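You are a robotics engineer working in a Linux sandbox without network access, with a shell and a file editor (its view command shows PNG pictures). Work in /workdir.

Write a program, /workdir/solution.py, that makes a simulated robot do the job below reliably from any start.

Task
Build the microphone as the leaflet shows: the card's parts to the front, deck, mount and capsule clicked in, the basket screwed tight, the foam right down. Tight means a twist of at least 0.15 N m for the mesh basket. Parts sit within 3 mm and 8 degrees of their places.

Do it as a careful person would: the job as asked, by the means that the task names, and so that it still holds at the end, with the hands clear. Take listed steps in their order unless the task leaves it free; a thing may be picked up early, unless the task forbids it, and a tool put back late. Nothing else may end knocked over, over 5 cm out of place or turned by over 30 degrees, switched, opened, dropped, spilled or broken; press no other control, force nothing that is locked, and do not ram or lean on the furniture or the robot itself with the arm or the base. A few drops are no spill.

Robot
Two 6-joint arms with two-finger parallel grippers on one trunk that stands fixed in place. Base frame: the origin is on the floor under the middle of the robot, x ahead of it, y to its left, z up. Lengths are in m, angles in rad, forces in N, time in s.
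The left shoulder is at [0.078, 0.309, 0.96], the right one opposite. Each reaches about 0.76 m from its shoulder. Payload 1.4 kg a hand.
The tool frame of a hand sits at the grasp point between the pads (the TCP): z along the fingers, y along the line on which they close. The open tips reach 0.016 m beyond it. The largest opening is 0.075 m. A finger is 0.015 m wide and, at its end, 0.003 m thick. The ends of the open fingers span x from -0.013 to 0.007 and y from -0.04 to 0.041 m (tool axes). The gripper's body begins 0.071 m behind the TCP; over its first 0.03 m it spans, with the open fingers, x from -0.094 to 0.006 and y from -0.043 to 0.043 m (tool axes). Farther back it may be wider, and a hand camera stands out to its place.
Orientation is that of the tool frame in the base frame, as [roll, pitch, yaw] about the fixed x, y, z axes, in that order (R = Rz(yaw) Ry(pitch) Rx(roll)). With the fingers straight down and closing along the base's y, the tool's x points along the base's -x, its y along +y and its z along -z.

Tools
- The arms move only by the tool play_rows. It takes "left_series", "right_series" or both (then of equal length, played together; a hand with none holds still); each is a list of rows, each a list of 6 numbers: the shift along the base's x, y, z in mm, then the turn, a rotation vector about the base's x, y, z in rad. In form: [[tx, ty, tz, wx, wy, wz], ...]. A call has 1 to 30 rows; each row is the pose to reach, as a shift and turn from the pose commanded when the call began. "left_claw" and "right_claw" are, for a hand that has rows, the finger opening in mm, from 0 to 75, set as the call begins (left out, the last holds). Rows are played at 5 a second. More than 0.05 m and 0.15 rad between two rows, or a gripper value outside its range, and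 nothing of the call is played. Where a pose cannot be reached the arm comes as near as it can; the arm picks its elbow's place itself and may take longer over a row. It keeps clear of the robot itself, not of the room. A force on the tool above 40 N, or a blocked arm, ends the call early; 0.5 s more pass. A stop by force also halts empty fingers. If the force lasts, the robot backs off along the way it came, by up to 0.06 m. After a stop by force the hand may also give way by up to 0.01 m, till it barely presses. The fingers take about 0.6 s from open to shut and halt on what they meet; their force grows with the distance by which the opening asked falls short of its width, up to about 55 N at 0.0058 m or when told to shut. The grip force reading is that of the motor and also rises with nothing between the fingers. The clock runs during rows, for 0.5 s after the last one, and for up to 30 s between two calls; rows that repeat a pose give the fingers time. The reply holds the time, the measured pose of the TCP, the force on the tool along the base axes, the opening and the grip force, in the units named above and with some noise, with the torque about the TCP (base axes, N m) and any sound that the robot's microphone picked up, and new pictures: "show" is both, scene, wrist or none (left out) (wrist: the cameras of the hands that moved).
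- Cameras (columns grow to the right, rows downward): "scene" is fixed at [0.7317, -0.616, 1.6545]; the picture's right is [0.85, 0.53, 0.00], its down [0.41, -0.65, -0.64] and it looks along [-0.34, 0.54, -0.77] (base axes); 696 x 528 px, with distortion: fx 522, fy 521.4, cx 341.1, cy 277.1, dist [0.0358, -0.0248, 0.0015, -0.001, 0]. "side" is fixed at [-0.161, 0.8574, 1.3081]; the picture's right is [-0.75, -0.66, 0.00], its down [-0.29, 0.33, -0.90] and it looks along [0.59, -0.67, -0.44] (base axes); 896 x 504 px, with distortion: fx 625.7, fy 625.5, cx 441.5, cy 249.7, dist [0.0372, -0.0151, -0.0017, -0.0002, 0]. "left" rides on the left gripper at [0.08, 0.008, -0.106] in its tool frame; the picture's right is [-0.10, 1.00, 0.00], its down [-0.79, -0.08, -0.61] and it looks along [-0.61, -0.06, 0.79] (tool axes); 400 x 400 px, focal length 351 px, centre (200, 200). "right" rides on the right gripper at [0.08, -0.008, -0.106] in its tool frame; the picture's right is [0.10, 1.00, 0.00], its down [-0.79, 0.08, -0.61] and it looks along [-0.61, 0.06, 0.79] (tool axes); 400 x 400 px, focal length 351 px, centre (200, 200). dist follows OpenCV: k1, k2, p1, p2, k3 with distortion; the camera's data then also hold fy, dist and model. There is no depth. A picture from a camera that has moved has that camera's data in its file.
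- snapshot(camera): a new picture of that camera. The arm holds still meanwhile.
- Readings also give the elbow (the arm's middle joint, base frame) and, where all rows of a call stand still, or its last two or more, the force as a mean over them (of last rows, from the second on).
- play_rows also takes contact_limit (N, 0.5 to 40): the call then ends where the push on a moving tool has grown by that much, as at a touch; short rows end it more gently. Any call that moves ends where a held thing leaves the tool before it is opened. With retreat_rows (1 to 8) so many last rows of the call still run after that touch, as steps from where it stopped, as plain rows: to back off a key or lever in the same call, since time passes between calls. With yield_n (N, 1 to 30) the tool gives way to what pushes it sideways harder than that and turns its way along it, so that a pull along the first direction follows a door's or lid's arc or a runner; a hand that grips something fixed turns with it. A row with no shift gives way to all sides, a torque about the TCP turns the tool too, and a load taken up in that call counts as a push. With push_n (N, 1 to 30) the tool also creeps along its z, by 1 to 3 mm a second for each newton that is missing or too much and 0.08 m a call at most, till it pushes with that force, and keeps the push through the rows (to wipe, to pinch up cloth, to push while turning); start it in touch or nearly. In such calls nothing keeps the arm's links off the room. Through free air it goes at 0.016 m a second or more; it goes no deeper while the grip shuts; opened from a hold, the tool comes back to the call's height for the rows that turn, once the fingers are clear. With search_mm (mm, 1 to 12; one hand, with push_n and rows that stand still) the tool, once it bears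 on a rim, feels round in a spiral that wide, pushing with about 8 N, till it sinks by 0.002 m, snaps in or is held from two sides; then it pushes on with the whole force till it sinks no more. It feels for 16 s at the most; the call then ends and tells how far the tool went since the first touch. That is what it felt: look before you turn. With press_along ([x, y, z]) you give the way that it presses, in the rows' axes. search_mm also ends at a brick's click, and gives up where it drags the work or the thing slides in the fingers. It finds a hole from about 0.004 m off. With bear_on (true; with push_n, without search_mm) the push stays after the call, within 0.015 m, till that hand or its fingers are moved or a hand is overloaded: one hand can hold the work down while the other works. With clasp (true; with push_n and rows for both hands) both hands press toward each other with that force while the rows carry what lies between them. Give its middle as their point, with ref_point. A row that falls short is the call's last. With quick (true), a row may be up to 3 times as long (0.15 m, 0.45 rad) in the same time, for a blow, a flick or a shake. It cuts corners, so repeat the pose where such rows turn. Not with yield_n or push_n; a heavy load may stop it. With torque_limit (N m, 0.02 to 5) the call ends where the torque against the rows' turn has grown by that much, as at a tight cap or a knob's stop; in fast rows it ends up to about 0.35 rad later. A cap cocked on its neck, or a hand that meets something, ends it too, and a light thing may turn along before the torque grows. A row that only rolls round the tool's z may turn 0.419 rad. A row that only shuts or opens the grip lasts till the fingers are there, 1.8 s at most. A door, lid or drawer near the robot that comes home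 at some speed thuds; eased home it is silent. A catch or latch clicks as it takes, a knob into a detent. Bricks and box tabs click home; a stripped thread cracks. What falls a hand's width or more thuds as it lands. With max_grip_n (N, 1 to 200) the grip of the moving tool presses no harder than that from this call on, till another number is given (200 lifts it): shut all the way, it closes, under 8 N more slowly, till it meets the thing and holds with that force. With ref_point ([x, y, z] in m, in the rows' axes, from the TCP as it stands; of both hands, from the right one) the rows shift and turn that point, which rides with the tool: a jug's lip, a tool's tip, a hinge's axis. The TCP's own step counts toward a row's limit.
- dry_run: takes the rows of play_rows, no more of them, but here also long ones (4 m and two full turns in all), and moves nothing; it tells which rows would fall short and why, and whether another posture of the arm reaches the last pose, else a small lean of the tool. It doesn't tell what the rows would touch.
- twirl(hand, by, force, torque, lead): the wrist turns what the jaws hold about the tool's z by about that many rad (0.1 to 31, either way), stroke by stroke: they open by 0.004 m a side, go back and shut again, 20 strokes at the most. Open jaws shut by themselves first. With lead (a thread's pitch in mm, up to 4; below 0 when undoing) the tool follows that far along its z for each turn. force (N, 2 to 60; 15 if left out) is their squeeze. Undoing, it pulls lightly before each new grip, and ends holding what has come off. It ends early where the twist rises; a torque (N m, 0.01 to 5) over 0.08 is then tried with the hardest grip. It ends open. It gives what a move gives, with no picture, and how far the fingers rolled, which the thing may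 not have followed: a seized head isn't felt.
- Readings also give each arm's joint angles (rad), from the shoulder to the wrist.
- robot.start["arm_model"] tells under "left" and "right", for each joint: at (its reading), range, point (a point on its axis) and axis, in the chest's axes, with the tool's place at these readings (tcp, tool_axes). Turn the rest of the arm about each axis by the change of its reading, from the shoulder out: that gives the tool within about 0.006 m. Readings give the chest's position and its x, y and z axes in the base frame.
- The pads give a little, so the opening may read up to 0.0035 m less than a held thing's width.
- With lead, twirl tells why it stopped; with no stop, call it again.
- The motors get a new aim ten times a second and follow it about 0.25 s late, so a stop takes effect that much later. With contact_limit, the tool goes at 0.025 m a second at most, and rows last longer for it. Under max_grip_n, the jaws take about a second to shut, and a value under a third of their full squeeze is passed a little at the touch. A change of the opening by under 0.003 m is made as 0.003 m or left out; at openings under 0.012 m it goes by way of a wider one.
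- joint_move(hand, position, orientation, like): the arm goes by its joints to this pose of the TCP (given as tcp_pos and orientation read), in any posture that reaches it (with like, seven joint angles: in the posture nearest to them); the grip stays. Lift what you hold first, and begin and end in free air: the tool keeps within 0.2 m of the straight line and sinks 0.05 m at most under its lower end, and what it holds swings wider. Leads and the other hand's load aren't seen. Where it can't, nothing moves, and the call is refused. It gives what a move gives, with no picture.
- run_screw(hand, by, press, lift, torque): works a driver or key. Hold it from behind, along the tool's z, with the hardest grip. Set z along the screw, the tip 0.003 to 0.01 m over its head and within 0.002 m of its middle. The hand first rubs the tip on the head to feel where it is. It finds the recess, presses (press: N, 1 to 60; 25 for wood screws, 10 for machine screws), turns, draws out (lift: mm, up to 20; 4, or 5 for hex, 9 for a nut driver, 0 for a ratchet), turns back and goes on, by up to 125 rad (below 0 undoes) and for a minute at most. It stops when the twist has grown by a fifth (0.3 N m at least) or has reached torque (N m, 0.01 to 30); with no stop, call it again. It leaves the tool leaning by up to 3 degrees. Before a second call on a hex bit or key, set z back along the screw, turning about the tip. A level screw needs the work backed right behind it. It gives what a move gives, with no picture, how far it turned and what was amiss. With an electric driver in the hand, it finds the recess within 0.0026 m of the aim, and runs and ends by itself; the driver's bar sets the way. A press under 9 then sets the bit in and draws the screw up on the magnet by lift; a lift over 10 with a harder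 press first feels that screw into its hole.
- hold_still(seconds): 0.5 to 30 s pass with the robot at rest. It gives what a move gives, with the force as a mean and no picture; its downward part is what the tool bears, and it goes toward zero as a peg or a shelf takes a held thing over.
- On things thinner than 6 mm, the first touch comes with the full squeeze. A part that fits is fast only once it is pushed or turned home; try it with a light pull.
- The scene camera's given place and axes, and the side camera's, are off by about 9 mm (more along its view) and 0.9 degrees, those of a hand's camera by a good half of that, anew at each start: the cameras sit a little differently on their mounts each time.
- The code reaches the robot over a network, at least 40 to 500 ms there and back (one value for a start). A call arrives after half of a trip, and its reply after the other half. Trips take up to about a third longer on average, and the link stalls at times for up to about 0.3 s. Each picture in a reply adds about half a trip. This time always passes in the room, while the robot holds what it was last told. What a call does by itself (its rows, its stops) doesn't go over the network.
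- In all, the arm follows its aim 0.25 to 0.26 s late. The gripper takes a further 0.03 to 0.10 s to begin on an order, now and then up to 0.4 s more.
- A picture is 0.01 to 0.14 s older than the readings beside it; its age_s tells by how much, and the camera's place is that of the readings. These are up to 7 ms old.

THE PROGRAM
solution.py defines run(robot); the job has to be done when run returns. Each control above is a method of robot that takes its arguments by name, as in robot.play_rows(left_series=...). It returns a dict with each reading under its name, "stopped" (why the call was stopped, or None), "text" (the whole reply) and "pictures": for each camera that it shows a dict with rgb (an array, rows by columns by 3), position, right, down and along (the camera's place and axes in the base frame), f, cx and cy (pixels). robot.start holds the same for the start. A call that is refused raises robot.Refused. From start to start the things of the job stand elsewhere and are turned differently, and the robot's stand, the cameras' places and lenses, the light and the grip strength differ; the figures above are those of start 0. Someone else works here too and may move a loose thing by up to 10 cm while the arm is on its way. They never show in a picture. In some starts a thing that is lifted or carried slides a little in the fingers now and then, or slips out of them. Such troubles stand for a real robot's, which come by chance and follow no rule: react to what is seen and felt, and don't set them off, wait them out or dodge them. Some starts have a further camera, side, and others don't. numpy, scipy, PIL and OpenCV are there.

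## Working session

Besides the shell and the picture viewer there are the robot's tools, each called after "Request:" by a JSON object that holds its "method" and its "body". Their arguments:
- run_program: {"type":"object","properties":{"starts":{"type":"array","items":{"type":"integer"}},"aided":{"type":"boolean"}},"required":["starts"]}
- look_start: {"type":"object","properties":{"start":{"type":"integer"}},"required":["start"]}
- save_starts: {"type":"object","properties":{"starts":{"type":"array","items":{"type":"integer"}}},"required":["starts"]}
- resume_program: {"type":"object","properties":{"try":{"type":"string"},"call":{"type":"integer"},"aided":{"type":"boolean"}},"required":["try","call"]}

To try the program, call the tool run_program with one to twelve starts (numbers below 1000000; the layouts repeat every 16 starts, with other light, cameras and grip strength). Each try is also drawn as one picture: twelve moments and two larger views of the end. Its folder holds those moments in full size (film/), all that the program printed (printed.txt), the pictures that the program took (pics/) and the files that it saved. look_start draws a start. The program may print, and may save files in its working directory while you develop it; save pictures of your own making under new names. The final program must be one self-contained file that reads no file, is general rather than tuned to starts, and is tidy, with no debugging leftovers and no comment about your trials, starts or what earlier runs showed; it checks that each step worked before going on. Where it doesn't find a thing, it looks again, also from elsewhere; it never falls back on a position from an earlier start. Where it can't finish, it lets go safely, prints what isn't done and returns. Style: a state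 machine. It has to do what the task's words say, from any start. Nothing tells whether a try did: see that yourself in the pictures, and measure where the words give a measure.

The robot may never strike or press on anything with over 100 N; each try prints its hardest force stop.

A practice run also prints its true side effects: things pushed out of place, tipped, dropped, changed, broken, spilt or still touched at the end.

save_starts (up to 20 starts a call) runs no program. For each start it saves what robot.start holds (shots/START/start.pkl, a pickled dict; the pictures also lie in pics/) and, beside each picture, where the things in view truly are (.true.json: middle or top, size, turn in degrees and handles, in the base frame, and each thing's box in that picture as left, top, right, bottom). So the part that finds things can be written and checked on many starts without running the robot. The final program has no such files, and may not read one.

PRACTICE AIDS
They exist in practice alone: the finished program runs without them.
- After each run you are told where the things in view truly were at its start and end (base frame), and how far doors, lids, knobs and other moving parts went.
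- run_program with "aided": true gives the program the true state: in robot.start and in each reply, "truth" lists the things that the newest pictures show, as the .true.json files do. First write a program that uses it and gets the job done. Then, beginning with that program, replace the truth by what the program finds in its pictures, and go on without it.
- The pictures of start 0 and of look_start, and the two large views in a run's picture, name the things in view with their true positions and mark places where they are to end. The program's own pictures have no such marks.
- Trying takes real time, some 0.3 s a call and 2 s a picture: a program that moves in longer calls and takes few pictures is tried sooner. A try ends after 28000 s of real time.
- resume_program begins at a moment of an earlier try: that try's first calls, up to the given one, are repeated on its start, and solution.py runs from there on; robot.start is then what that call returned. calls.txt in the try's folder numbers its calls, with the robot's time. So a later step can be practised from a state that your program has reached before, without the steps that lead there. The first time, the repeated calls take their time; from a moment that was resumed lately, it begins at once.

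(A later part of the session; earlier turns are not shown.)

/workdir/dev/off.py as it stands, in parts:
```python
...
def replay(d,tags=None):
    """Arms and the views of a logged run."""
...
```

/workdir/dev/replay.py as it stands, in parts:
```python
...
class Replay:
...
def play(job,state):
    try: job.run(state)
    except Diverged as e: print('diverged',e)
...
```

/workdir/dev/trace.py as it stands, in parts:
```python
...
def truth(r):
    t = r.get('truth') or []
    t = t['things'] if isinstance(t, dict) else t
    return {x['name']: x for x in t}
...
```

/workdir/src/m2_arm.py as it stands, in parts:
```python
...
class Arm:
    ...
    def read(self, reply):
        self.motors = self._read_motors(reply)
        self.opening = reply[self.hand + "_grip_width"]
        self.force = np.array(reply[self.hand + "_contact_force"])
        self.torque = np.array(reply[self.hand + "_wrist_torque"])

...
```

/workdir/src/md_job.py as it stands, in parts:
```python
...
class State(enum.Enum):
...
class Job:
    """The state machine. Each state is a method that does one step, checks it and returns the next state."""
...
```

Request:
{"method": "run_program", "body": {"starts": [32,33,5,39,41,42,44,45,46,47], "aided": true}}

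```text
start 32: the program did not end by itself; ended at 274 s after 101 calls; force stops 0; side effects: mic card is still touched; picture: runs/044_start32/film.png
truly, at the start (base frame, m): microphone foot middle [0.458, -0.132, 0.833], turned 5.0 degrees; circuit card middle [0.49, -0.023, 0.774], turned -39.0 degrees; body tube middle [0.601, 0.015, 0.809], turned -53.0 degrees; foam hood middle [0.554, -0.372, 0.801], turned -170.0 degrees; capsule deck middle [0.546, 0.101, 0.78], turned -88.0 degrees; capsule mount middle [0.461, 0.097, 0.783], turned -88.0 degrees; microphone capsule middle [0.475, -0.252, 0.794], turned -88.0 degrees; mesh basket middle [0.577, -0.267, 0.792], turned 13.0 degrees; microphone leaflet middle [0.516, 0.506, 0.893], turned -86.0 degrees; red test lead first plug middle [0.67, 0.416, 0.766], turned 180.0 degrees
truly, at the end (base frame, m): microphone foot middle [0.478, -0.151, 0.833], turned 92.0 degrees; circuit card middle [0.489, -0.15, 0.949], turned 93.0 degrees; body tube middle [0.601, 0.015, 0.809], turned -53.0 degrees; foam hood middle [0.554, -0.372, 0.801], turned -170.0 degrees; capsule deck middle [0.546, 0.101, 0.78], turned -88.0 degrees; capsule mount middle [0.461, 0.097, 0.783], turned -88.0 degrees; microphone capsule middle [0.475, -0.252, 0.794], turned -88.0 degrees; mesh basket middle [0.576, -0.26, 0.792], turned 102.0 degrees; microphone kit board middle [0.514, -0.121, 0.779], turned -88.0 degrees; cassette deck stop button middle [0.695, -0.135, 0.826], slid to -0.0 (shut 0.0, open 0.002); cassette deck dub button middle [0.695, -0.175, 0.826], slid to -0.0 (shut 0.0, open 0.002); cassette deck forward button middle [0.695, -0.095, 0.826], slid to -0.0 (shut 0.0, open 0.002); cassette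 deck play button middle [0.695, -0.055, 0.826], slid to -0.0 (shut 0.0, open 0.002); cassette deck input knob middle [0.71, -0.245, 0.831], turned to 162.0 degrees (shut 0.0, open 270.0); cassette deck rewind button middle [0.695, -0.015, 0.826], slid to -0.0 (shut 0.0, open 0.002); microphone leaflet middle [0.516, 0.506, 0.893], turned -86.0 degrees
truly, parts that move: cassette deck rewind button slides from 0 (shut) to 2 (open) mm: -0 at the start, -0 to -0 on the way, -0 at the end; cassette deck power switch turns from 0 (shut) to 50 (open) degrees: 0 at the start, 0 to 0 on the way, 0 at the end; cassette deck play button slides from 0 (shut) to 2 (open) mm: -0 at the start, -0 to -0 on the way, -0 at the end; cassette deck forward button slides from 0 (shut) to 2 (open) mm: -0 at the start, -0 to -0 on the way, -0 at the end; cassette deck stop button slides from 0 (shut) to 2 (open) mm: -0 at the start, -0 to -0 on the way, -0 at the end; cable tester test button slides from 0 (shut) to 2 (open) mm: -0 at the start, -0 to -0 on the way, -0 at the end; cassette deck dub button slides from 0 (shut) to 2 (open) mm: -0 at the start, -0 to -0 on the way, -0 at the end; cassette deck input knob turns from 0 (shut) to 270 (open) degrees: 162 at the start, 162 to 162 on the way, 162 at the end

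start 33: the program ran to its end; ended at 1645 s after 665 calls; force stops 0; side effects: none; picture: runs/044_start33/film.png
truly, at the start (base frame, m): microphone foot middle [0.489, 0.032, 0.833], turned -15.0 degrees; circuit card middle [0.495, 0.178, 0.774], turned 69.0 degrees; body tube middle [0.437, 0.233, 0.809], turned -11.0 degrees; foam hood middle [0.483, -0.203, 0.801], turned -51.0 degrees; capsule deck middle [0.59, 0.204, 0.78], turned -103.0 degrees; capsule mount middle [0.486, 0.225, 0.783], turned -92.0 degrees; microphone capsule middle [0.474, -0.125, 0.794], turned -92.0 degrees; mesh basket middle [0.573, -0.114, 0.792], turned 99.0 degrees; microphone kit board middle [0.523, 0.003, 0.779], turned -92.0 degrees; cable tester test button middle [0.692, 0.295, 0.807], slid to -0.0 (shut 0.0, open 0.002); microphone leaflet middle [0.539, 0.558, 0.893], turned -88.0 degrees; cassette deck power switch middle [0.709, 0.11, 0.835], turned to 0.0 degrees (shut 0.0, open 50.0); disc writer verify button middle [0.68, -0.453, 0.802], slid to -0.0 (shut 0.0, open 0.002); cassette deck rewind button middle [0.695, 0.035, 0.826], slid to -0.0 (shut 0.0, open 0.002)
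truly, at the end (base frame, m): microphone foot middle [0.493, -0.009, 0.833], turned 85.0 degrees; body tube middle [0.493, -0.01, 0.857], turned -118.0 degrees; foam hood middle [0.492, -0.01, 0.955], turned 11.0 degrees; capsule deck middle [0.492, -0.01, 0.902], turned -97.0 degrees; capsule mount middle [0.492, -0.01, 0.916], turned -95.0 degrees; microphone capsule middle [0.492, -0.01, 0.944], turned -94.0 degrees; mesh basket middle [0.492, -0.01, 0.942], turned -84.0 degrees; microphone leaflet middle [0.539, 0.558, 0.893], turned -88.0 degrees
truly, parts that move: cable tester test button slides from 0 (shut) to 2 (open) mm: -0 at the start, -0 to -0 on the way, -0 at the end; cassette deck power switch turns from 0 (shut) to 50 (open) degrees: 0 at the start, 0 to 0 on the way, 0 at the end; disc writer verify button slides from 0 (shut) to 2 (open) mm: -0 at the start, -0 to -0 on the way, -0 at the end; cassette deck rewind button slides from 0 (shut) to 2 (open) mm: -0 at the start, -0 to -0 on the way, -0 at the end; cassette deck play button slides from 0 (shut) to 2 (open) mm: -0 at the start, -0 to -0 on the way, -0 at the end; cassette deck forward button slides from 0 (shut) to 2 (open) mm: -0 at the start, -0 to -0 on the way, -0 at the end; cassette deck stop button slides from 0 (shut) to 2 (open) mm: -0 at the start, -0 to -0 on the way, -0 at the end; cassette deck dub button slides from 0 (shut) to 2 (open) mm: -0 at the start, -0 to -0 on the way, -0 at the end
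take: a move ended early (stopped in row 6 (left hand): the held thing left the tool; the commanded pose is now the measured one)
The microphone is built.

start 5: the program ran to its end; ended at 1528 s after 642 calls; force stops 0; side effects: none; picture: runs/044_start5/film.png
truly, at the start (base frame, m): microphone foot middle [0.504, 0.035, 0.833], turned -56.0 degrees; circuit card middle [0.466, 0.207, 0.774], turned 179.0 degrees; body tube middle [0.538, 0.408, 0.785], turned -17.0 degrees; foam hood middle [0.541, -0.267, 0.792], turned 170.0 degrees; capsule deck middle [0.525, 0.276, 0.78], turned -90.0 degrees; capsule mount middle [0.44, 0.277, 0.783], turned -90.0 degrees; microphone capsule middle [0.467, -0.102, 0.774], turned 22.0 degrees; mesh basket middle [0.515, -0.068, 0.792], turned 68.0 degrees; microphone kit board middle [0.484, 0.057, 0.779], turned -90.0 degrees; cassette deck power switch middle [0.659, 0.21, 0.835], turned to 0.0 degrees (shut 0.0, open 50.0); cassette deck rewind button middle [0.645, 0.135, 0.826], slid to -0.0 (shut 0.0, open 0.002); cassette deck play button middle [0.645, 0.095, 0.826], slid to -0.0 (shut 0.0, open 0.002); disc writer verify button middle [0.63, -0.353, 0.802], slid to -0.0 (shut 0.0, open 0.002); cassette deck forward button middle [0.645, 0.055, 0.826], slid to -0.0 (shut 0.0, open 0.002); drum sampler erase button middle [0.635, -0.525, 0.807], slid to -0.0 (shut 0.0, open 0.002); cable tester test button middle [0.642, 0.395, 0.807], slid to -0.0 (shut 0.0, open 0.002)
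truly, at the end (base frame, m): microphone foot middle [0.448, 0.045, 0.833], turned 87.0 degrees; circuit card middle [0.454, 0.045, 0.856], turned 87.0 degrees; body tube middle [0.447, 0.045, 0.857], turned -160.0 degrees; foam hood middle [0.448, 0.046, 0.955], turned -132.0 degrees; capsule deck middle [0.448, 0.045, 0.902], turned -95.0 degrees; capsule mount middle [0.448, 0.045, 0.916], turned -95.0 degrees; microphone capsule middle [0.448, 0.045, 0.944], turned 85.0 degrees; mesh basket middle [0.448, 0.045, 0.942], turned -98.0 degrees; microphone leaflet middle [0.485, 0.649, 0.893], turned -87.0 degrees; disc writer verify button middle [0.63, -0.353, 0.802], slid to -0.0 (shut 0.0, open 0.002)
truly, parts that move: cassette deck power switch turns from 0 (shut) to 50 (open) degrees: 0 at the start, 0 to 0 on the way, 0 at the end; cassette deck rewind button slides from 0 (shut) to 2 (open) mm: -0 at the start, -0 to -0 on the way, -0 at the end; cassette deck play button slides from 0 (shut) to 2 (open) mm: -0 at the start, -0 to -0 on the way, -0 at the end; disc writer verify button slides from 0 (shut) to 2 (open) mm: -0 at the start, -0 to -0 on the way, -0 at the end; cassette deck forward button slides from 0 (shut) to 2 (open) mm: -0 at the start, -0 to -0 on the way, -0 at the end; drum sampler erase button slides from 0 (shut) to 2 (open) mm: -0 at the start, -0 to -0 on the way, -0 at the end; cable tester test button slides from 0 (shut) to 2 (open) mm: -0 at the start, -0 to -0 on the way, -0 at the end; cassette deck stop button slides from 0 (shut) to 2 (open) mm: -0 at the start, -0 to -0 on the way, -0 at the end
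The microphone is built.

start 39: the program ran to its end; ended at 1959 s after 814 calls; force stops 0; side effects: none; picture: runs/044_start39/film.png
truly, at the start (base frame, m): microphone foot middle [0.542, -0.051, 0.833], turned -177.0 degrees; circuit card middle [0.458, 0.024, 0.774], turned -53.0 degrees; body tube middle [0.419, -0.11, 0.809], turned -13.0 degrees; foam hood middle [0.493, -0.271, 0.801], turned -159.0 degrees; capsule deck middle [0.543, 0.186, 0.78], turned -88.0 degrees; capsule mount middle [0.468, 0.168, 0.774], turned 162.0 degrees; microphone capsule middle [0.473, -0.167, 0.794], turned -88.0 degrees; mesh basket middle [0.561, -0.149, 0.792], turned 162.0 degrees; microphone kit board middle [0.513, -0.035, 0.779], turned -88.0 degrees; cassette deck power switch middle [0.709, 0.11, 0.835], turned to 0.0 degrees (shut 0.0, open 50.0); microphone leaflet middle [0.536, 0.479, 0.893], turned -87.0 degrees; cassette deck rewind button middle [0.695, 0.035, 0.826], slid to -0.0 (shut 0.0, open 0.002); cassette deck play button middle [0.695, -0.005, 0.826], slid to -0.0 (shut 0.0, open 0.002); cassette deck dub button middle [0.695, -0.125, 0.826], slid to -0.0 (shut 0.0, open 0.002); cable tester test button middle [0.692, 0.295, 0.807], slid to -0.0 (shut 0.0, open 0.002)
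truly, at the end (base frame, m): microphone foot middle [0.505, -0.049, 0.833], turned 90.0 degrees; circuit card middle [0.511, -0.049, 0.856], turned 90.0 degrees; body tube middle [0.505, -0.049, 0.857], turned 52.0 degrees; foam hood middle [0.506, -0.049, 0.955], turned -103.0 degrees; capsule deck middle [0.505, -0.049, 0.902], turned -90.0 degrees; capsule mount middle [0.505, -0.049, 0.916], turned 92.0 degrees; microphone capsule middle [0.505, -0.049, 0.944], turned -89.0 degrees; mesh basket middle [0.505, -0.049, 0.942], turned -100.0 degrees; microphone leaflet middle [0.548, 0.513, 0.893], turned -86.0 degrees
truly, parts that move: cassette deck power switch turns from 0 (shut) to 50 (open) degrees: 0 at the start, 0 to 0 on the way, 0 at the end; cassette deck rewind button slides from 0 (shut) to 2 (open) mm: -0 at the start, -0 to -0 on the way, -0 at the end; cassette deck play button slides from 0 (shut) to 2 (open) mm: -0 at the start, -0 to -0 on the way, -0 at the end; cassette deck dub button slides from 0 (shut) to 2 (open) mm: -0 at the start, -0 to -0 on the way, -0 at the end; cable tester test button slides from 0 (shut) to 2 (open) mm: -0 at the start, -0 to -0 on the way, -0 at the end; cassette deck forward button slides from 0 (shut) to 2 (open) mm: -0 at the start, -0 to -0 on the way, -0 at the end; cassette deck stop button slides from 0 (shut) to 2 (open) mm: -0 at the start, -0 to -0 on the way, -0 at the end; cassette deck input knob turns from 0 (shut) to 270 (open) degrees: 162 at the start, 162 to 162 on the way, 162 at the end
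survey: the mat does not show clearly
The microphone is built.

start 41: the program did not end by itself; ended at 294 s after 110 calls; force stops 0; side effects: mic card is still touched; picture: runs/044_start41/film.png
truly, at the start (base frame, m): microphone foot middle [0.404, -0.083, 0.833], turned -17.0 degrees; circuit card middle [0.432, 0.068, 0.774], turned -82.0 degrees; body tube middle [0.448, 0.252, 0.8], turned -135.0 degrees; foam hood middle [0.422, -0.4, 0.798], turned 47.0 degrees; capsule deck middle [0.511, 0.117, 0.78], turned -89.0 degrees; capsule mount middle [0.413, 0.108, 0.774], turned -35.0 degrees; microphone capsule middle [0.433, -0.234, 0.794], turned -89.0 degrees; mesh basket middle [0.51, -0.238, 0.792], turned 178.0 degrees; microphone kit board middle [0.475, -0.103, 0.779], turned -89.0 degrees; cassette deck power switch middle [0.659, 0.11, 0.835], turned to 0.0 degrees (shut 0.0, open 50.0); cassette deck rewind button middle [0.645, 0.035, 0.826], slid to -0.0 (shut 0.0, open 0.002); cassette deck play button middle [0.645, -0.005, 0.826], slid to -0.0 (shut 0.0, open 0.002); cassette deck forward button middle [0.645, -0.045, 0.826], slid to -0.0 (shut 0.0, open 0.002); cable tester test button middle [0.642, 0.295, 0.807], slid to -0.0 (shut 0.0, open 0.002); disc writer verify button middle [0.63, -0.453, 0.802], slid to -0.0 (shut 0.0, open 0.002); cassette deck stop button middle [0.645, -0.085, 0.826], slid to -0.0 (shut 0.0, open 0.002)
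truly, at the end (base frame, m): microphone foot middle [0.4, -0.084, 0.833], turned 92.0 degrees; circuit card middle [0.406, -0.084, 0.944], turned 91.0 degrees; body tube middle [0.448, 0.252, 0.8], turned -135.0 degrees; foam hood middle [0.422, -0.4, 0.798], turned 47.0 degrees; capsule deck middle [0.511, 0.117, 0.78], turned -89.0 degrees; capsule mount middle [0.413, 0.108, 0.774], turned -35.0 degrees; microphone capsule middle [0.433, -0.234, 0.794], turned -89.0 degrees; mesh basket middle [0.51, -0.236, 0.792], turned 91.0 degrees; microphone kit board middle [0.476, -0.103, 0.779], turned -89.0 degrees; cassette deck stop button middle [0.645, -0.085, 0.826], slid to -0.0 (shut 0.0, open 0.002); cassette deck forward button middle [0.645, -0.045, 0.826], slid to -0.0 (shut 0.0, open 0.002); cassette deck dub button middle [0.645, -0.125, 0.826], slid to -0.0 (shut 0.0, open 0.002); microphone leaflet middle [0.449, 0.531, 0.893], turned -90.0 degrees; cassette deck play button middle [0.645, -0.005, 0.826], slid to -0.0 (shut 0.0, open 0.002); cassette deck rewind button middle [0.645, 0.035, 0.826], slid to -0.0 (shut 0.0, open 0.002); cassette deck input knob middle [0.66, -0.195, 0.831], turned to 162.0 degrees (shut 0.0, open 270.0)
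truly, parts that move: cassette deck power switch turns from 0 (shut) to 50 (open) degrees: 0 at the start, 0 to 0 on the way, 0 at the end; cassette deck rewind button slides from 0 (shut) to 2 (open) mm: -0 at the start, -0 to -0 on the way, -0 at the end; cassette deck play button slides from 0 (shut) to 2 (open) mm: -0 at the start, -0 to -0 on the way, -0 at the end; cassette deck forward button slides from 0 (shut) to 2 (open) mm: -0 at the start, -0 to -0 on the way, -0 at the end; cable tester test button slides from 0 (shut) to 2 (open) mm: -0 at the start, -0 to -0 on the way, -0 at the end; disc writer verify button slides from 0 (shut) to 2 (open) mm: -0 at the start, -0 to -0 on the way, -0 at the end; cassette deck stop button slides from 0 (shut) to 2 (open) mm: -0 at the start, -0 to -0 on the way, -0 at the end; disc writer write button slides from 0 (shut) to 2 (open) mm: -0 at the start, -0 to -0 on the way, -0 at the end

start 42: the program did not end by itself; ended at 270 s after 99 calls; force stops 0; side effects: mic card is still touched; picture: runs/044_start42/film.png
truly, at the start (base frame, m): microphone foot middle [0.446, -0.091, 0.833], turned -170.0 degrees; circuit card middle [0.453, 0.025, 0.774], turned -80.0 degrees; body tube middle [0.442, 0.279, 0.8], turned -91.0 degrees; foam hood middle [0.557, -0.342, 0.801], turned -109.0 degrees; capsule deck middle [0.554, 0.157, 0.78], turned -91.0 degrees; capsule mount middle [0.45, 0.157, 0.774], turned -160.0 degrees; microphone capsule middle [0.464, -0.192, 0.794], turned -91.0 degrees; mesh basket middle [0.554, -0.198, 0.804], turned -91.0 degrees; microphone kit board middle [0.511, -0.063, 0.779], turned -91.0 degrees
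truly, at the end (base frame, m): microphone foot middle [0.442, -0.093, 0.833], turned 89.0 degrees; circuit card middle [0.449, -0.095, 0.939], turned 89.0 degrees; body tube middle [0.442, 0.279, 0.8], turned -91.0 degrees; foam hood middle [0.557, -0.342, 0.801], turned -109.0 degrees; capsule deck middle [0.554, 0.157, 0.78], turned -91.0 degrees; capsule mount middle [0.45, 0.157, 0.774], turned -160.0 degrees; microphone capsule middle [0.464, -0.192, 0.794], turned -91.0 degrees; mesh basket middle [0.554, -0.198, 0.804], turned -91.0 degrees; microphone kit board middle [0.511, -0.063, 0.779], turned -91.0 degrees; cassette deck stop button middle [0.695, -0.085, 0.826], slid to -0.0 (shut 0.0, open 0.002); cassette deck dub button middle [0.695, -0.125, 0.826], slid to -0.0 (shut 0.0, open 0.002); cassette deck forward button middle [0.695, -0.045, 0.826], slid to -0.0 (shut 0.0, open 0.002); cassette deck play button middle [0.695, -0.005, 0.826], slid to -0.0 (shut 0.0, open 0.002); cassette deck rewind button middle [0.695, 0.035, 0.826], slid to -0.0 (shut 0.0, open 0.002); cassette deck input knob middle [0.71, -0.195, 0.831], turned to 162.0 degrees (shut 0.0, open 270.0); battery drawer middle [0.582, -0.075, 0.638], slid to 0.0 (shut 0.0, open 0.336)
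truly, parts that move: cassette deck rewind button slides from 0 (shut) to 2 (open) mm: -0 at the start, -0 to -0 on the way, -0 at the end; cassette deck play button slides from 0 (shut) to 2 (open) mm: -0 at the start, -0 to -0 on the way, -0 at the end; cassette deck forward button slides from 0 (shut) to 2 (open) mm: -0 at the start, -0 to -0 on the way, -0 at the end; cassette deck power switch turns from 0 (shut) to 50 (open) degrees: 0 at the start, 0 to 0 on the way, 0 at the end; cassette deck stop button slides from 0 (shut) to 2 (open) mm: -0 at the start, -0 to -0 on the way, -0 at the end; cassette deck dub button slides from 0 (shut) to 2 (open) mm: -0 at the start, -0 to -0 on the way, -0 at the end; cassette deck input knob turns from 0 (shut) to 270 (open) degrees: 162 at the start, 162 to 162 on the way, 162 at the end; battery drawer slides from 0 (shut) to 336 (open) mm: 0 at the start, 0 to 0 on the way, 0 at the end

start 44: the program did not end by itself; ended at 333 s after 113 calls; force stops 0; side effects: mic card is still touched; picture: runs/044_start44/film.png
truly, at the start (base frame, m): microphone foot middle [0.558, -0.101, 0.833], turned 120.0 degrees; circuit card middle [0.436, -0.007, 0.774], turned -5.0 degrees; body tube middle [0.597, 0.022, 0.809], turned -42.0 degrees; foam hood middle [0.497, -0.385, 0.801], turned 48.0 degrees; capsule deck middle [0.525, 0.116, 0.78], turned 18.0 degrees; capsule mount middle [0.447, 0.105, 0.774], turned 136.0 degrees; microphone capsule middle [0.464, -0.246, 0.794], turned -90.0 degrees; mesh basket middle [0.534, -0.268, 0.792], turned 9.0 degrees; microphone kit board middle [0.509, -0.116, 0.779], turned -90.0 degrees; microphone leaflet middle [0.535, 0.437, 0.893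], turned -93.0 degrees; cable tester test button middle [0.692, 0.195, 0.807], slid to -0.0 (shut 0.0, open 0.002); cassette deck power switch middle [0.709, 0.01, 0.835], turned to 0.0 degrees (shut 0.0, open 50.0)
truly, at the end (base frame, m): microphone foot middle [0.473, -0.116, 0.833], turned 90.0 degrees; circuit card middle [0.479, -0.118, 0.939], turned 91.0 degrees; body tube middle [0.597, 0.022, 0.809], turned -42.0 degrees; foam hood middle [0.497, -0.385, 0.801], turned 48.0 degrees; capsule deck middle [0.525, 0.116, 0.78], turned 18.0 degrees; capsule mount middle [0.447, 0.105, 0.774], turned 136.0 degrees; microphone capsule middle [0.464, -0.246, 0.794], turned -90.0 degrees; mesh basket middle [0.534, -0.27, 0.792], turned -78.0 degrees; microphone kit board middle [0.509, -0.116, 0.779], turned -90.0 degrees; cassette deck play button middle [0.695, -0.105, 0.826], slid to -0.0 (shut 0.0, open 0.002); cassette deck forward button middle [0.695, -0.145, 0.826], slid to -0.0 (shut 0.0, open 0.002); cassette deck rewind button middle [0.695, -0.065, 0.826], slid to -0.0 (shut 0.0, open 0.002); cassette deck stop button middle [0.695, -0.185, 0.826], slid to -0.0 (shut 0.0, open 0.002); cassette deck dub button middle [0.695, -0.225, 0.826], slid to -0.0 (shut 0.0, open 0.002); cassette deck power switch middle [0.709, 0.01, 0.835], turned to 0.0 degrees (shut 0.0, open 50.0); cassette deck input knob middle [0.71, -0.295, 0.831], turned to 162.0 degrees (shut 0.0, open 270.0)
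truly, parts that move: cable tester test button slides from 0 (shut) to 2 (open) mm: -0 at the start, -0 to -0 on the way, -0 at the end; cassette deck power switch turns from 0 (shut) to 50 (open) degrees: 0 at the start, 0 to 0 on the way, 0 at the end; cassette deck rewind button slides from 0 (shut) to 2 (open) mm: -0 at the start, -0 to -0 on the way, -0 at the end; cassette deck play button slides from 0 (shut) to 2 (open) mm: -0 at the start, -0 to -0 on the way, -0 at the end; cassette deck forward button slides from 0 (shut) to 2 (open) mm: -0 at the start, -0 to -0 on the way, -0 at the end; cassette deck stop button slides from 0 (shut) to 2 (open) mm: -0 at the start, -0 to -0 on the way, -0 at the end; cassette deck dub button slides from 0 (shut) to 2 (open) mm: -0 at the start, -0 to -0 on the way, -0 at the end; cassette deck input knob turns from 0 (shut) to 270 (open) degrees: 162 at the start, 162 to 162 on the way, 162 at the end
take: a move ended early (stopped in row 6 (right hand): the held thing left the tool; the commanded pose is now the measured one)

start 45: the program ran to its end; ended at 1512 s after 584 calls; force stops 0; side effects: none; picture: runs/044_start45/film.png
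truly, at the start (base frame, m): microphone foot middle [0.443, 0.024, 0.833], turned -2.0 degrees; circuit card middle [0.393, 0.122, 0.774], turned -153.0 degrees; body tube middle [0.405, 0.391, 0.785], turned -176.0 degrees; foam hood middle [0.31, -0.168, 0.799], turned 141.0 degrees; capsule deck middle [0.477, 0.26, 0.78], turned -83.0 degrees; capsule mount middle [0.372, 0.265, 0.783], turned -90.0 degrees; microphone capsule middle [0.375, -0.085, 0.794], turned -90.0 degrees; mesh basket middle [0.488, -0.068, 0.792], turned 79.0 degrees; microphone kit board middle [0.419, 0.046, 0.779], turned -90.0 degrees; cassette deck power switch middle [0.609, 0.21, 0.835], turned to 0.0 degrees (shut 0.0, open 50.0); cassette deck rewind button middle [0.595, 0.135, 0.826], slid to -0.0 (shut 0.0, open 0.002); cassette deck play button middle [0.595, 0.095, 0.826], slid to -0.0 (shut 0.0, open 0.002); disc writer verify button middle [0.58, -0.353, 0.802], slid to -0.0 (shut 0.0, open 0.002); cassette deck forward button middle [0.595, 0.055, 0.826], slid to -0.0 (shut 0.0, open 0.002); drum sampler erase button middle [0.585, -0.525, 0.807], slid to -0.0 (shut 0.0, open 0.002); cable tester test button middle [0.592, 0.395, 0.807], slid to -0.0 (shut 0.0, open 0.002)
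truly, at the end (base frame, m): microphone foot middle [0.382, 0.002, 0.833], turned 88.0 degrees; circuit card middle [0.388, 0.001, 0.856], turned 88.0 degrees; body tube middle [0.382, 0.002, 0.857], turned -26.0 degrees; foam hood middle [0.382, 0.002, 0.955], turned -165.0 degrees; capsule deck middle [0.382, 0.002, 0.902], turned -95.0 degrees; capsule mount middle [0.382, 0.002, 0.916], turned -94.0 degrees; microphone capsule middle [0.382, 0.002, 0.944], turned -93.0 degrees; mesh basket middle [0.382, 0.002, 0.942], turned -169.0 degrees; microphone leaflet middle [0.41, 0.62, 0.893], turned -92.0 degrees; disc writer verify button middle [0.58, -0.353, 0.802], slid to -0.0 (shut 0.0, open 0.002); cable tester test button middle [0.592, 0.395, 0.807], slid to -0.0 (shut 0.0, open 0.002); disc writer write button middle [0.58, -0.237, 0.802], slid to -0.0 (shut 0.0, open 0.002); drum sampler erase button middle [0.585, -0.525, 0.807], slid to -0.0 (shut 0.0, open 0.002); cassette deck power switch middle [0.609, 0.21, 0.835], turned to 0.0 degrees (shut 0.0, open 50.0); microphone kit board middle [0.419, 0.046, 0.779], turned -90.0 degrees; drum sampler play button middle [0.615, -0.525, 0.807], slid to -0.0 (shut 0.0, open 0.002)
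truly, parts that move: cassette deck power switch turns from 0 (shut) to 50 (open) degrees: 0 at the start, 0 to 0 on the way, 0 at the end; cassette deck rewind button slides from 0 (shut) to 2 (open) mm: -0 at the start, -0 to -0 on the way, -0 at the end; cassette deck play button slides from 0 (shut) to 2 (open) mm: -0 at the start, -0 to -0 on the way, -0 at the end; disc writer verify button slides from 0 (shut) to 2 (open) mm: -0 at the start, -0 to -0 on the way, -0 at the end; cassette deck forward button slides from 0 (shut) to 2 (open) mm: -0 at the start, -0 to -0 on the way, -0 at the end; drum sampler erase button slides from 0 (shut) to 2 (open) mm: -0 at the start, -0 to -0 on the way, -0 at the end; cable tester test button slides from 0 (shut) to 2 (open) mm: -0 at the start, -0 to -0 on the way, -0 at the end; cassette deck stop button slides from 0 (shut) to 2 (open) mm: -0 at the start, -0 to -0 on the way, -0 at the end
The microphone is built.

start 46: the program ran to its end; ended at 1394 s after 572 calls; force stops 0; side effects: none; picture: runs/044_start46/film.png
truly, at the start (base frame, m): microphone foot middle [0.376, -0.085, 0.833], turned 110.0 degrees; circuit card middle [0.351, 0.038, 0.787], turned 129.0 degrees; body tube middle [0.454, 0.033, 0.809], turned -91.0 degrees; foam hood middle [0.339, -0.35, 0.801], turned 80.0 degrees; capsule deck middle [0.451, 0.118, 0.78], turned -91.0 degrees; capsule mount middle [0.366, 0.12, 0.783], turned -91.0 degrees; microphone capsule middle [0.359, -0.23, 0.794], turned -91.0 degrees; mesh basket middle [0.45, -0.212, 0.792], turned 111.0 degrees; microphone kit board middle [0.407, -0.101, 0.779], turned -91.0 degrees; cassette deck power switch middle [0.609, 0.11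, 0.835], turned to 0.0 degrees (shut 0.0, open 50.0); cassette deck rewind button middle [0.595, 0.035, 0.826], slid to -0.0 (shut 0.0, open 0.002); cassette deck dub button middle [0.595, -0.125, 0.826], slid to -0.0 (shut 0.0, open 0.002); cassette deck play button middle [0.595, -0.005, 0.826], slid to -0.0 (shut 0.0, open 0.002); cassette deck stop button middle [0.595, -0.085, 0.826], slid to -0.0 (shut 0.0, open 0.002); cassette deck input knob middle [0.61, -0.195, 0.831], turned to 162.0 degrees (shut 0.0, open 270.0); cassette deck forward button middle [0.595, -0.045, 0.826], slid to -0.0 (shut 0.0, open 0.002)
truly, at the end (base frame, m): microphone foot middle [0.371, -0.072, 0.833], turned 88.0 degrees; circuit card middle [0.377, -0.072, 0.856], turned 88.0 degrees; body tube middle [0.37, -0.072, 0.857], turned -49.0 degrees; foam hood middle [0.371, -0.072, 0.955], turned -168.0 degrees; capsule deck middle [0.371, -0.072, 0.902], turned -93.0 degrees; capsule mount middle [0.371, -0.072, 0.916], turned -93.0 degrees; microphone capsule middle [0.371, -0.072, 0.944], turned -94.0 degrees; mesh basket middle [0.371, -0.072, 0.942], turned 163.0 degrees; microphone leaflet middle [0.416, 0.537, 0.893], turned -95.0 degrees; disc writer write button middle [0.58, -0.337, 0.802], slid to -0.0 (shut 0.0, open 0.002); disc writer verify button middle [0.58, -0.453, 0.802], slid to -0.0 (shut 0.0, open 0.002); microphone kit board middle [0.407, -0.101, 0.779], turned -91.0 degrees; cable tester test button middle [0.592, 0.295, 0.807], slid to -0.0 (shut 0.0, open 0.002); red test lead first plug middle [0.57, 0.466, 0.766], turned 180.0 degrees; adapter drawer middle [0.482, 0.462, 0.638], slid to 0.0 (shut 0.0, open 0.336); cassette deck input knob middle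 [0.61, -0.195, 0.831], turned to 162.0 degrees (shut 0.0, open 270.0)
truly, parts that move: cassette deck power switch turns from 0 (shut) to 50 (open) degrees: 0 at the start, 0 to 0 on the way, 0 at the end; cassette deck rewind button slides from 0 (shut) to 2 (open) mm: -0 at the start, -0 to -0 on the way, -0 at the end; cassette deck dub button slides from 0 (shut) to 2 (open) mm: -0 at the start, -0 to -0 on the way, -0 at the end; cassette deck play button slides from 0 (shut) to 2 (open) mm: -0 at the start, -0 to -0 on the way, -0 at the end; cassette deck stop button slides from 0 (shut) to 2 (open) mm: -0 at the start, -0 to -0 on the way, -0 at the end; cassette deck input knob turns from 0 (shut) to 270 (open) degrees: 162 at the start, 162 to 162 on the way, 162 at the end; cassette deck forward button slides from 0 (shut) to 2 (open) mm: -0 at the start, -0 to -0 on the way, -0 at the end; disc writer write button slides from 0 (shut) to 2 (open) mm: -0 at the start, -0 to -0 on the way, -0 at the end
take: a move ended early (out of reach)
take: a move ended early (out of reach)
take: a move ended early (out of reach)
The microphone is built.

start 47: the program ran to its end; ended at 1869 s after 665 calls; force stops 0; side effects: none; picture: runs/044_start47/film.png
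truly, at the start (base frame, m): microphone foot middle [0.51, 0.097, 0.833], turned -158.0 degrees; circuit card middle [0.41, 0.161, 0.802], turned -91.0 degrees; body tube middle [0.497, 0.361, 0.8], turned -69.0 degrees; foam hood middle [0.501, -0.222, 0.801], turned -153.0 degrees; capsule deck middle [0.502, 0.25, 0.78], turned -91.0 degrees; capsule mount middle [0.412, 0.259, 0.774], turned 131.0 degrees; microphone capsule middle [0.427, -0.072, 0.774], turned 76.0 degrees; mesh basket middle [0.511, -0.078, 0.792], turned 8.0 degrees; microphone kit board middle [0.46, 0.03, 0.779], turned -91.0 degrees; disc writer verify button middle [0.63, -0.353, 0.802], slid to -0.0 (shut 0.0, open 0.002); cassette deck power switch middle [0.659, 0.21, 0.835], turned to 0.0 degrees (shut 0.0, open 50.0); cassette deck rewind button middle [0.645, 0.135, 0.826], slid to -0.0 (shut 0.0, open 0.002); disc writer write button middle [0.63, -0.237, 0.802], slid to -0.0 (shut 0.0, open 0.002); cassette deck play button middle [0.645, 0.095, 0.826], slid to -0.0 (shut 0.0, open 0.002); cable tester test button middle [0.642, 0.395, 0.807], slid to -0.0 (shut 0.0, open 0.002); cassette deck forward button middle [0.645, 0.055, 0.826], slid to -0.0 (shut 0.0, open 0.002)
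truly, at the end (base frame, m): microphone foot middle [0.424, 0.03, 0.833], turned -93.0 degrees; circuit card middle [0.418, 0.031, 0.856], turned -93.0 degrees; body tube middle [0.423, 0.03, 0.857], turned 120.0 degrees; foam hood middle [0.424, 0.03, 0.955], turned -109.0 degrees; capsule deck middle [0.424, 0.03, 0.902], turned -93.0 degrees; capsule mount middle [0.424, 0.03, 0.916], turned 87.0 degrees; microphone capsule middle [0.424, 0.03, 0.944], turned 87.0 degrees; mesh basket middle [0.424, 0.03, 0.942], turned -136.0 degrees; microphone leaflet middle [0.47, 0.622, 0.893], turned -87.0 degrees; disc writer verify button middle [0.63, -0.353, 0.802], slid to -0.0 (shut 0.0, open 0.002); disc writer write button middle [0.63, -0.237, 0.802], slid to -0.0 (shut 0.0, open 0.002)
truly, parts that move: disc writer verify button slides from 0 (shut) to 2 (open) mm: -0 at the start, -0 to -0 on the way, -0 at the end; cassette deck power switch turns from 0 (shut) to 50 (open) degrees: 0 at the start, 0 to 0 on the way, 0 at the end; cassette deck rewind button slides from 0 (shut) to 2 (open) mm: -0 at the start, -0 to -0 on the way, -0 at the end; disc writer write button slides from 0 (shut) to 2 (open) mm: -0 at the start, -0 to -0 on the way, -0 at the end; cassette deck play button slides from 0 (shut) to 2 (open) mm: -0 at the start, -0 to -0 on the way, -0 at the end; cable tester test button slides from 0 (shut) to 2 (open) mm: -0 at the start, -0 to -0 on the way, -0 at the end; cassette deck forward button slides from 0 (shut) to 2 (open) mm: -0 at the start, -0 to -0 on the way, -0 at the end; cassette deck stop button slides from 0 (shut) to 2 (open) mm: -0 at the start, -0 to -0 on the way, -0 at the end
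take: the tube is not where it was expected
insert: a move ended early (out of reach)
insert: a move ended early (stopped in row 5 (right hand): the held thing left the tool; the commanded pose is now the measured one)
The microphone is built.
```

```bash
cd /workdir; ls runs/044_start32 | tr '\n' ' '; cat runs/044_start32/printed.txt | tail -5; for s in 32 41 42 44; do tail -n 4 runs/044_start$s/trace.txt | cut -c1-200; tail -n 2 runs/044_start$s/calls.txt; done; ls -la --time-style=full-iso runs/044_start32/trace.txt runs/044_start41/trace.txt runs/044_start5/trace.txt; free -m
```

```text
c0031_choose.state c0031_locate.state c0031_take.state c0044_set_down.state c0054_choose.state c0054_take.state c0072_set_down.state c0084_choose.state c0084_take.state c0099_insert.state calls.txt ex0034.jpg ex0054.jpg ex0057.jpg ex0075.jpg ex0084.jpg ex0088.jpg film film.png pics printed.txt solution.py trace.txt 84 TAKE card t231
88   ex  card 99/78/123 d[-0.   0.2 -0.1 -0.   0.   0.1] 
98   taken w31.4/32.0 dev[ 0.  -0.2  0.3]
99 INSERT card t262
100 270.2 s play_rows
101 273.8 s play_rows
95 TAKE card t250
99   ex  card 97/95/128 d[ 0.1  0.1 -0.1  0.  -0.   0. ] 
107   taken w31.2/32.0 dev[-0.  -0.1 -0.4]
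108 INSERT card t279
109 287.4 s play_rows
110 294.0 s play_rows
85 TAKE card t233
89   ex  card 98/54/122 d[-0.2 -0.2 -0.   0.   0.  -0. ] 
96   taken w31.3/32.0 dev[-0.   0.3 -0.3]
97 INSERT card t259
98 266.9 s play_rows
99 269.9 s play_rows
102 TAKE card t295
105   ex  card 97/78/128 d[ 0.3  0.3 -0.2  0.  -0.  -0.1] 
110   taken w31.3/32.0 dev[ 0.   0.6 -0.5]
111 INSERT card t317
112 328.6 s play_rows
113 332.8 s play_rows
-rw-r--r-- 1 agent agent  2015 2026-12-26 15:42:27.390123632 +0000 runs/044_start32/trace.txt
-rw-r--r-- 1 agent agent  1945 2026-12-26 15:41:27.938126302 +0000 runs/044_start41/trace.txt
-rw-r--r-- 1 agent agent 10948 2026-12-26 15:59:53.062076672 +0000 runs/044_start5/trace.txt
               total        used        free      shared  buff/cache   available
Mem:            3984         373        3350          13         487        3611
Swap:              0           0           0
```

```bash
cd /workdir; cat > dev/mem.py <<'E'
"""peak memory and processor time by function, in a replay"""
exec(open('/workdir/dev/replay.py').read().split("if __name__")[0])
import tracemalloc,collections
PEAK=collections.defaultdict(float);TIME=collections.defaultdict(float);tracemalloc.start();DRAW[0]=False
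def meter(cls,name):
    f=getattr(cls,name)
    def g(*a,**k):
        tracemalloc.reset_peak();b=tracemalloc.get_traced_memory()[0];t=time.process_time()
        try: return f(*a,**k)
        finally: PEAK[name]=max(PEAK[name],(tracemalloc.get_traced_memory()[1]-b)/1e6);TIME[name]+=time.process_time()-t
    setattr(cls,name,g)
for c,ns in ((Hands,'watch'),(Space,'route'),(Chooser,'_rate room_at screwing_stroke'),(Bench,'calibrate examine'),(Finder,'__init__ find find_leaflet devices'),(Scout,'overview cover tell_ends')):
    for n in ns.split(): meter(c,n)
JOB[0]=job=Job(Replay(sys.argv[1]));TRUE.update(truth(job.robot.start));play(job,State.SURVEY)
for k in PEAK: print(k,f'{PEAK[k]:.0f} MB {TIME[k]:.0f} s')
E
export OMP_NUM_THREADS=1; time python3 dev/mem.py 044_start45; python3 dev/sum.py 044_start33 044_start5 044_start39 044_start45 044_start46 044_start47 | sed 's/=xy\[[^]]*\] z[0-9]* yaw[-0-9]* tilt0//g; s/; the comma.*\]$//' | cut -c1-400 | grep -v "^  [0-9]* [a-z]*: [lr][0-9]*w[0-9]*\*\? *$"
```

```text
The microphone is built.
route 192 MB 52 s
overview 15 MB 4 s
cover 53 MB 4 s
calibrate 46 MB 22 s
__init__ 121 MB 1 s
find_leaflet 49 MB 4 s
find 75 MB 56 s
devices 14 MB 0 s
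room_at 3 MB 3 s
_rate 46 MB 42 s
examine 33 MB 133 s
watch 133 MB 52 s
screwing_stroke 1 MB 0 s
044_start33 663 
  32 foot: l30w37>mat [51 MOVED mesh basket [-7. -1. 0.]] 
  62 card: l110w32>mat l80w32* [96 MOVED circuit card [2. 0. 0.]]  
  172 deck: l30w46 [190 STOP stopped in row 6 (left hand): the held thing left the tool; the comman] [191 TROUBLE a move ended early (stopped in row 6 (left hand): the held thing left ] find(deck agr0.86 err[-4.5  6.1 -0.5]) l20w46 <247 snap> p24  
  255 mount: l30w16 p18 <291 snap> p21  
  300 capsule: r30w32 rim(326) <331 snap> p18  
  338 basket: r90w45* [343 MOVED mesh basket [7. 1. 0.]] [346 MOVED mesh basket [3. 1. 0.]] [347 MOVED mesh basket [-2. 0. -1.]] [355 MOVED mesh basket [-2. 0. 1.]]  s s s s s s s s s s s s s s s s <613 pop> <616 snap> s TIGHT(19.3: 25 17 20 31 45 deck-2)  
044_start5 641 
  31 foot: l40w37>mat r30w37>mat 
  142 tube: l60w46* =xy[0. 0.] z48 yaw113 tilt180 
  203 deck: l20w46 <230 snap> p24  
  237 mount: l20w16 p18 p21 <275 snap> p24  
  283 capsule: r70w32*  push_home p18 <334 snap> p21  
  340 basket: l50w45*  s s s s s s s s s <564 pop> <567 snap> s TIGHT(19.1: 18 20 22 27 38 deck-2)  
  600 foam: r40w58 [610 STOP stopped in row 1 (right hand): the held thing left the tool; the comma] 
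044_start39 813 [32 TROUBLE the mat does not show clearly] 
  67 foot: r50w37>mat [84 MOVED mesh basket [-1. -2. 0.]] r20w37>mat 
  210 deck: l30w46 [213 MOVED microphone leaflet [ 6. -1. 0.]] rim(272) rim(293) <298 snap> p24  
  306 mount: l70w16* [311 MOVED microphone leaflet [10. 17. 4.]] [312 MOVED microphone leaflet [2. 1. 2.]] [315 MOVED microphone leaflet [-6. 17. -6.]]  push_home p18 p21 <381 snap> p24  
  387 capsule: r30w32 rim(415) rim(457) rim(480) rim(495) p18 <502 snap> p21  
  509 basket: r60w45*  s s s s s s s s s s s s s TIGHT(19.1: 15 20 26 18 40 deck0)  
  773 foam: r30w58 [783 STOP stopped in row 1 (right hand): the held thing left the tool; the comma] 
044_start45 582 
  31 foot: l20w37>mat 
  49 card: l100w32>mat l80w32* =xy[6. 0.] z54 yaw1 tilt1 
  107 tube: l50w46* rim(156) =xy[0. 1.] z48 yaw-114 tilt180 
  166 deck: l20w46 p24 <189 snap> p28  
  196 mount: l20w16 p18 <223 snap> p21  
  230 capsule: r20w32 p18 <270 snap> p21  
  278 basket: r110w45>mat r80w45*  s s s s s s s s <515 pop> <518 snap> s TIGHT(19.1: 19 14 25 31 38 deck-3)  
  556 foam: l30w58 [564 STOP stopped in row 1 (left hand): the held thing left the tool; the comman] 
044_start46 571 
  30 foot: r10w37>mat 
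  58 card: l60w32>mat l70w32* [88 OUT out of reach, approached as far as the arm can: row 3 (row 3: the arm ] [89 TROUBLE a move ended early (out of reach)] l70w32* [93 OUT out of reach, approached as far as the arm can: row 9 (row 9: the arm ] [94 TROUBLE a move ended early (out of reach)] l70w32* [98 OUT out of reach, approached as far as the arm can: row 9 (row 9: the arm ] [99 TROUBLE a move e
  201 deck: l20w46 rim(232) <237 snap> p24  
  245 mount: r20w16 p18 p21 <279 snap> p24  
  286 capsule: r20w32 <309 snap> p18  
  316 basket: r60w45*  s s s s s s s s TIGHT(19.1: 25 26 29 28 44 deck-1)  
  536 foam: r20w58 [546 STOP stopped in row 1 (right hand): the held thing left the tool; the comma] 
044_start47 664 
  30 foot: l20w37>mat [52 MOVED mesh basket [0. 2. 0.]] 
  93 tube: l40w46 [95 MOVED body tube [54. 19. 0.]] [96 TROUBLE the tube is not where it was expected] find(tube agr0.96 err[  7.3 -14.2  -0.4]) l30w46 [140 OUT out of reach, approached as far as the arm can: row 1 (row 1: the arm ] [141 TROUBLE a move ended early (out of reach)] l35w45 rim(168) rim(183)  
  193 deck: l20w46 <222 snap> p24  
  229 mount: l80w16* rim(255)  push_home p18 p21 <288 snap> p24  
  294 capsule: r105w32>mat [311 MOVED microphone capsule [-2. 0. 0.]] r50w32*  push_home <372 snap> p18  
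  378 basket: r110w45>mat [398 MOVED mesh basket [-3. -1. 0.]] r80w45*  s s s s s s s s s TIGHT(18.9: 18 20 21 24 41 deck0)  
  609 foam: r30w58 [625 STOP stopped in row 5 (right hand): the held thing left the tool; the comma] [626 TROUBLE a move ended early (stopped in row 5 (right hand): the held thing left] r30w54 
real	6m41.149s
user	5m59.876s
sys	0m27.282s
```

```bash
cd /workdir; grep -h "OUT" runs/044_start46/trace.txt runs/044_start47/trace.txt | cut -c1-220; sed -n '/^8[0-9] /p;/^9[0-9] /p;/^10[0-9] /p' runs/044_start46/trace.txt | grep -v "RECOVER\|LOCATE\|CHOOSE" | cut -c1-150; head -5 runs/044_start39/trace.txt | cut -c1-150; grep calibrate runs/044_start39/trace.txt; cat dev/gaps.py; ls runs/044_start39/*.state | tr '\n' ' ' | sed 's/runs.044_start39.//g'
```

```text
88 OUT out of reach, approached as far as the arm can: row 3 (row 3: the arm would meet the robot's body; short by 0.004 m and 0.07 rad)
93 OUT out of reach, approached as far as the arm can: row 9 (row 9: the arm would meet the robot's body; short by 0.006 m and 0.0 rad)
98 OUT out of reach, approached as far as the arm can: row 9 (row 9: the arm would meet the robot's body; short by 0.005 m and 0.0 rad)
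140 OUT out of reach, approached as far as the arm can: row 1 (row 1: the arm would meet the other arm; short by 0.004 m and 0.017 rad)
85   ex  card 99/93/147 d[ 0.4 -0.1 -0.2 -0.   0.1  0.1] 
85   move left cost9.3 w32 lean70 through=False goal=None
85 TAKE card t220
88 OUT out of reach, approached as far as the arm can: row 3 (row 3: the arm would meet the robot's body; short by 0.004 m and 0.07 rad)
89 TROUBLE a move ended early (out of reach)
92   move left cost13.3 w32 lean70 through=False goal=None
92 TAKE card t239
93 OUT out of reach, approached as far as the arm can: row 9 (row 9: the arm would meet the robot's body; short by 0.006 m and 0.0 rad)
94 TROUBLE a move ended early (out of reach)
97   move left cost17.3 w32 lean70 through=False goal=None
97 TAKE card t251
98 OUT out of reach, approached as far as the arm can: row 9 (row 9: the arm would meet the robot's body; short by 0.005 m and 0.0 rad)
99 TROUBLE a move ended early (out of reach)
102   move right cost11.8 w32 lean90 through=False goal=(array([ 457.5, -251. ,  787.2]), array([ 0. , -9.7, -2.4]))
102 TAKE card t263
108   ex  card 90/87/131 d[-0.2  0.3 -0.   0.  -0.   0.1] 
0 SURVEY foot t0
32   calibrate 0.36 [504.2 -26.7 769. ]
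32 TROUBLE the mat does not show clearly
32 RECOVER foot t101
34 SURVEY foot t134
32   calibrate 0.36 [504.2 -26.7 769. ]
67   calibrate 0.64 [505.9 -29.4 769. ]
"""usage: gaps.py RUN STATE a b [hand]: nearest modelled obstacle by call"""
exec(open('/workdir/dev/replay.py').read().split("if __name__")[0])
job,st=job_at(sys.argv[1],sys.argv[2],False)
b=job.bench;m=job.move;arm=job.rig.arms[sys.argv[5]] if len(sys.argv)>5 else m.arm;part=job.part
d=job.robot.d
np.set_printoptions(precision=1,suppress=True,linewidth=200)
if m:
    tool=part.pose@inverse(m.turn)@m.hold
    print('tool',tool[:3,3]*1e3,'z',tool[:3,2]*100,'y',tool[:3,1]*100,'part',part.middle()*1e3)
blocks=b.blocks([part]);names=['furn%d'%k for k in range(len(b.furniture))]+[p.name for p in b.standing([part]) for _ in p.hull]+['lost']*9
own=[h.moved(part.pose) for h in part.hull]
for i in range(int(sys.argv[3]),int(sys.argv[4])):
    l=d['log'][i-d['base']];arm.read(l['reply'])
    q=arm.joints();P=arm.pose()
    sp=Space(arm,blocks);c,rad=placed_balls(arm,q,sp.balls)
    g=min((float((bl.distance(c)-rad).min()),k,int((bl.distance(c)-rad).argmin())) for k,bl in enumerate(blocks))
    print(i+1,l['name'][:5],P[:3,3]*1e3,arm.force,round(arm.opening*1e3),f'gap{g[0]*1e3:.1f} {names[g[1]]}',(sp.balls[g[2]]*1e3 if g[2]<len(sp.balls) else ('link',g[2]-len(sp.balls))),f'own{min((o.distance(c)-rad).min() for o in own)*1e3:.1f}')
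c0032_recover.state c0067_choose.state c0067_locate.state c0067_take.state c0085_set_down.state c0096_choose.state c0096_take.state c0115_set_down.state c0125_choose.state c0125_take.state c0139_insert.state c0153_check.state c0158_choose.state c0158_take.state c0170_insert.state c0206_check.state c0210_choose.state c0210_take.state c0231_insert.state c0301_check.state c0306_choose.state c0309_take.state c0324_insert.state c0356_check.state c0361_push_home.state c0384_check.state c0387_choose.state c0387_take.state c0400_insert.state c0505_check.state c0509_choose.state c0509_take.state c0518_insert.state c0553_check.state c0557_tighten.state c0770_check.state c0773_choose.state c0773_take.state c0785_insert.state c0809_check.state c0813_finish.state 
```

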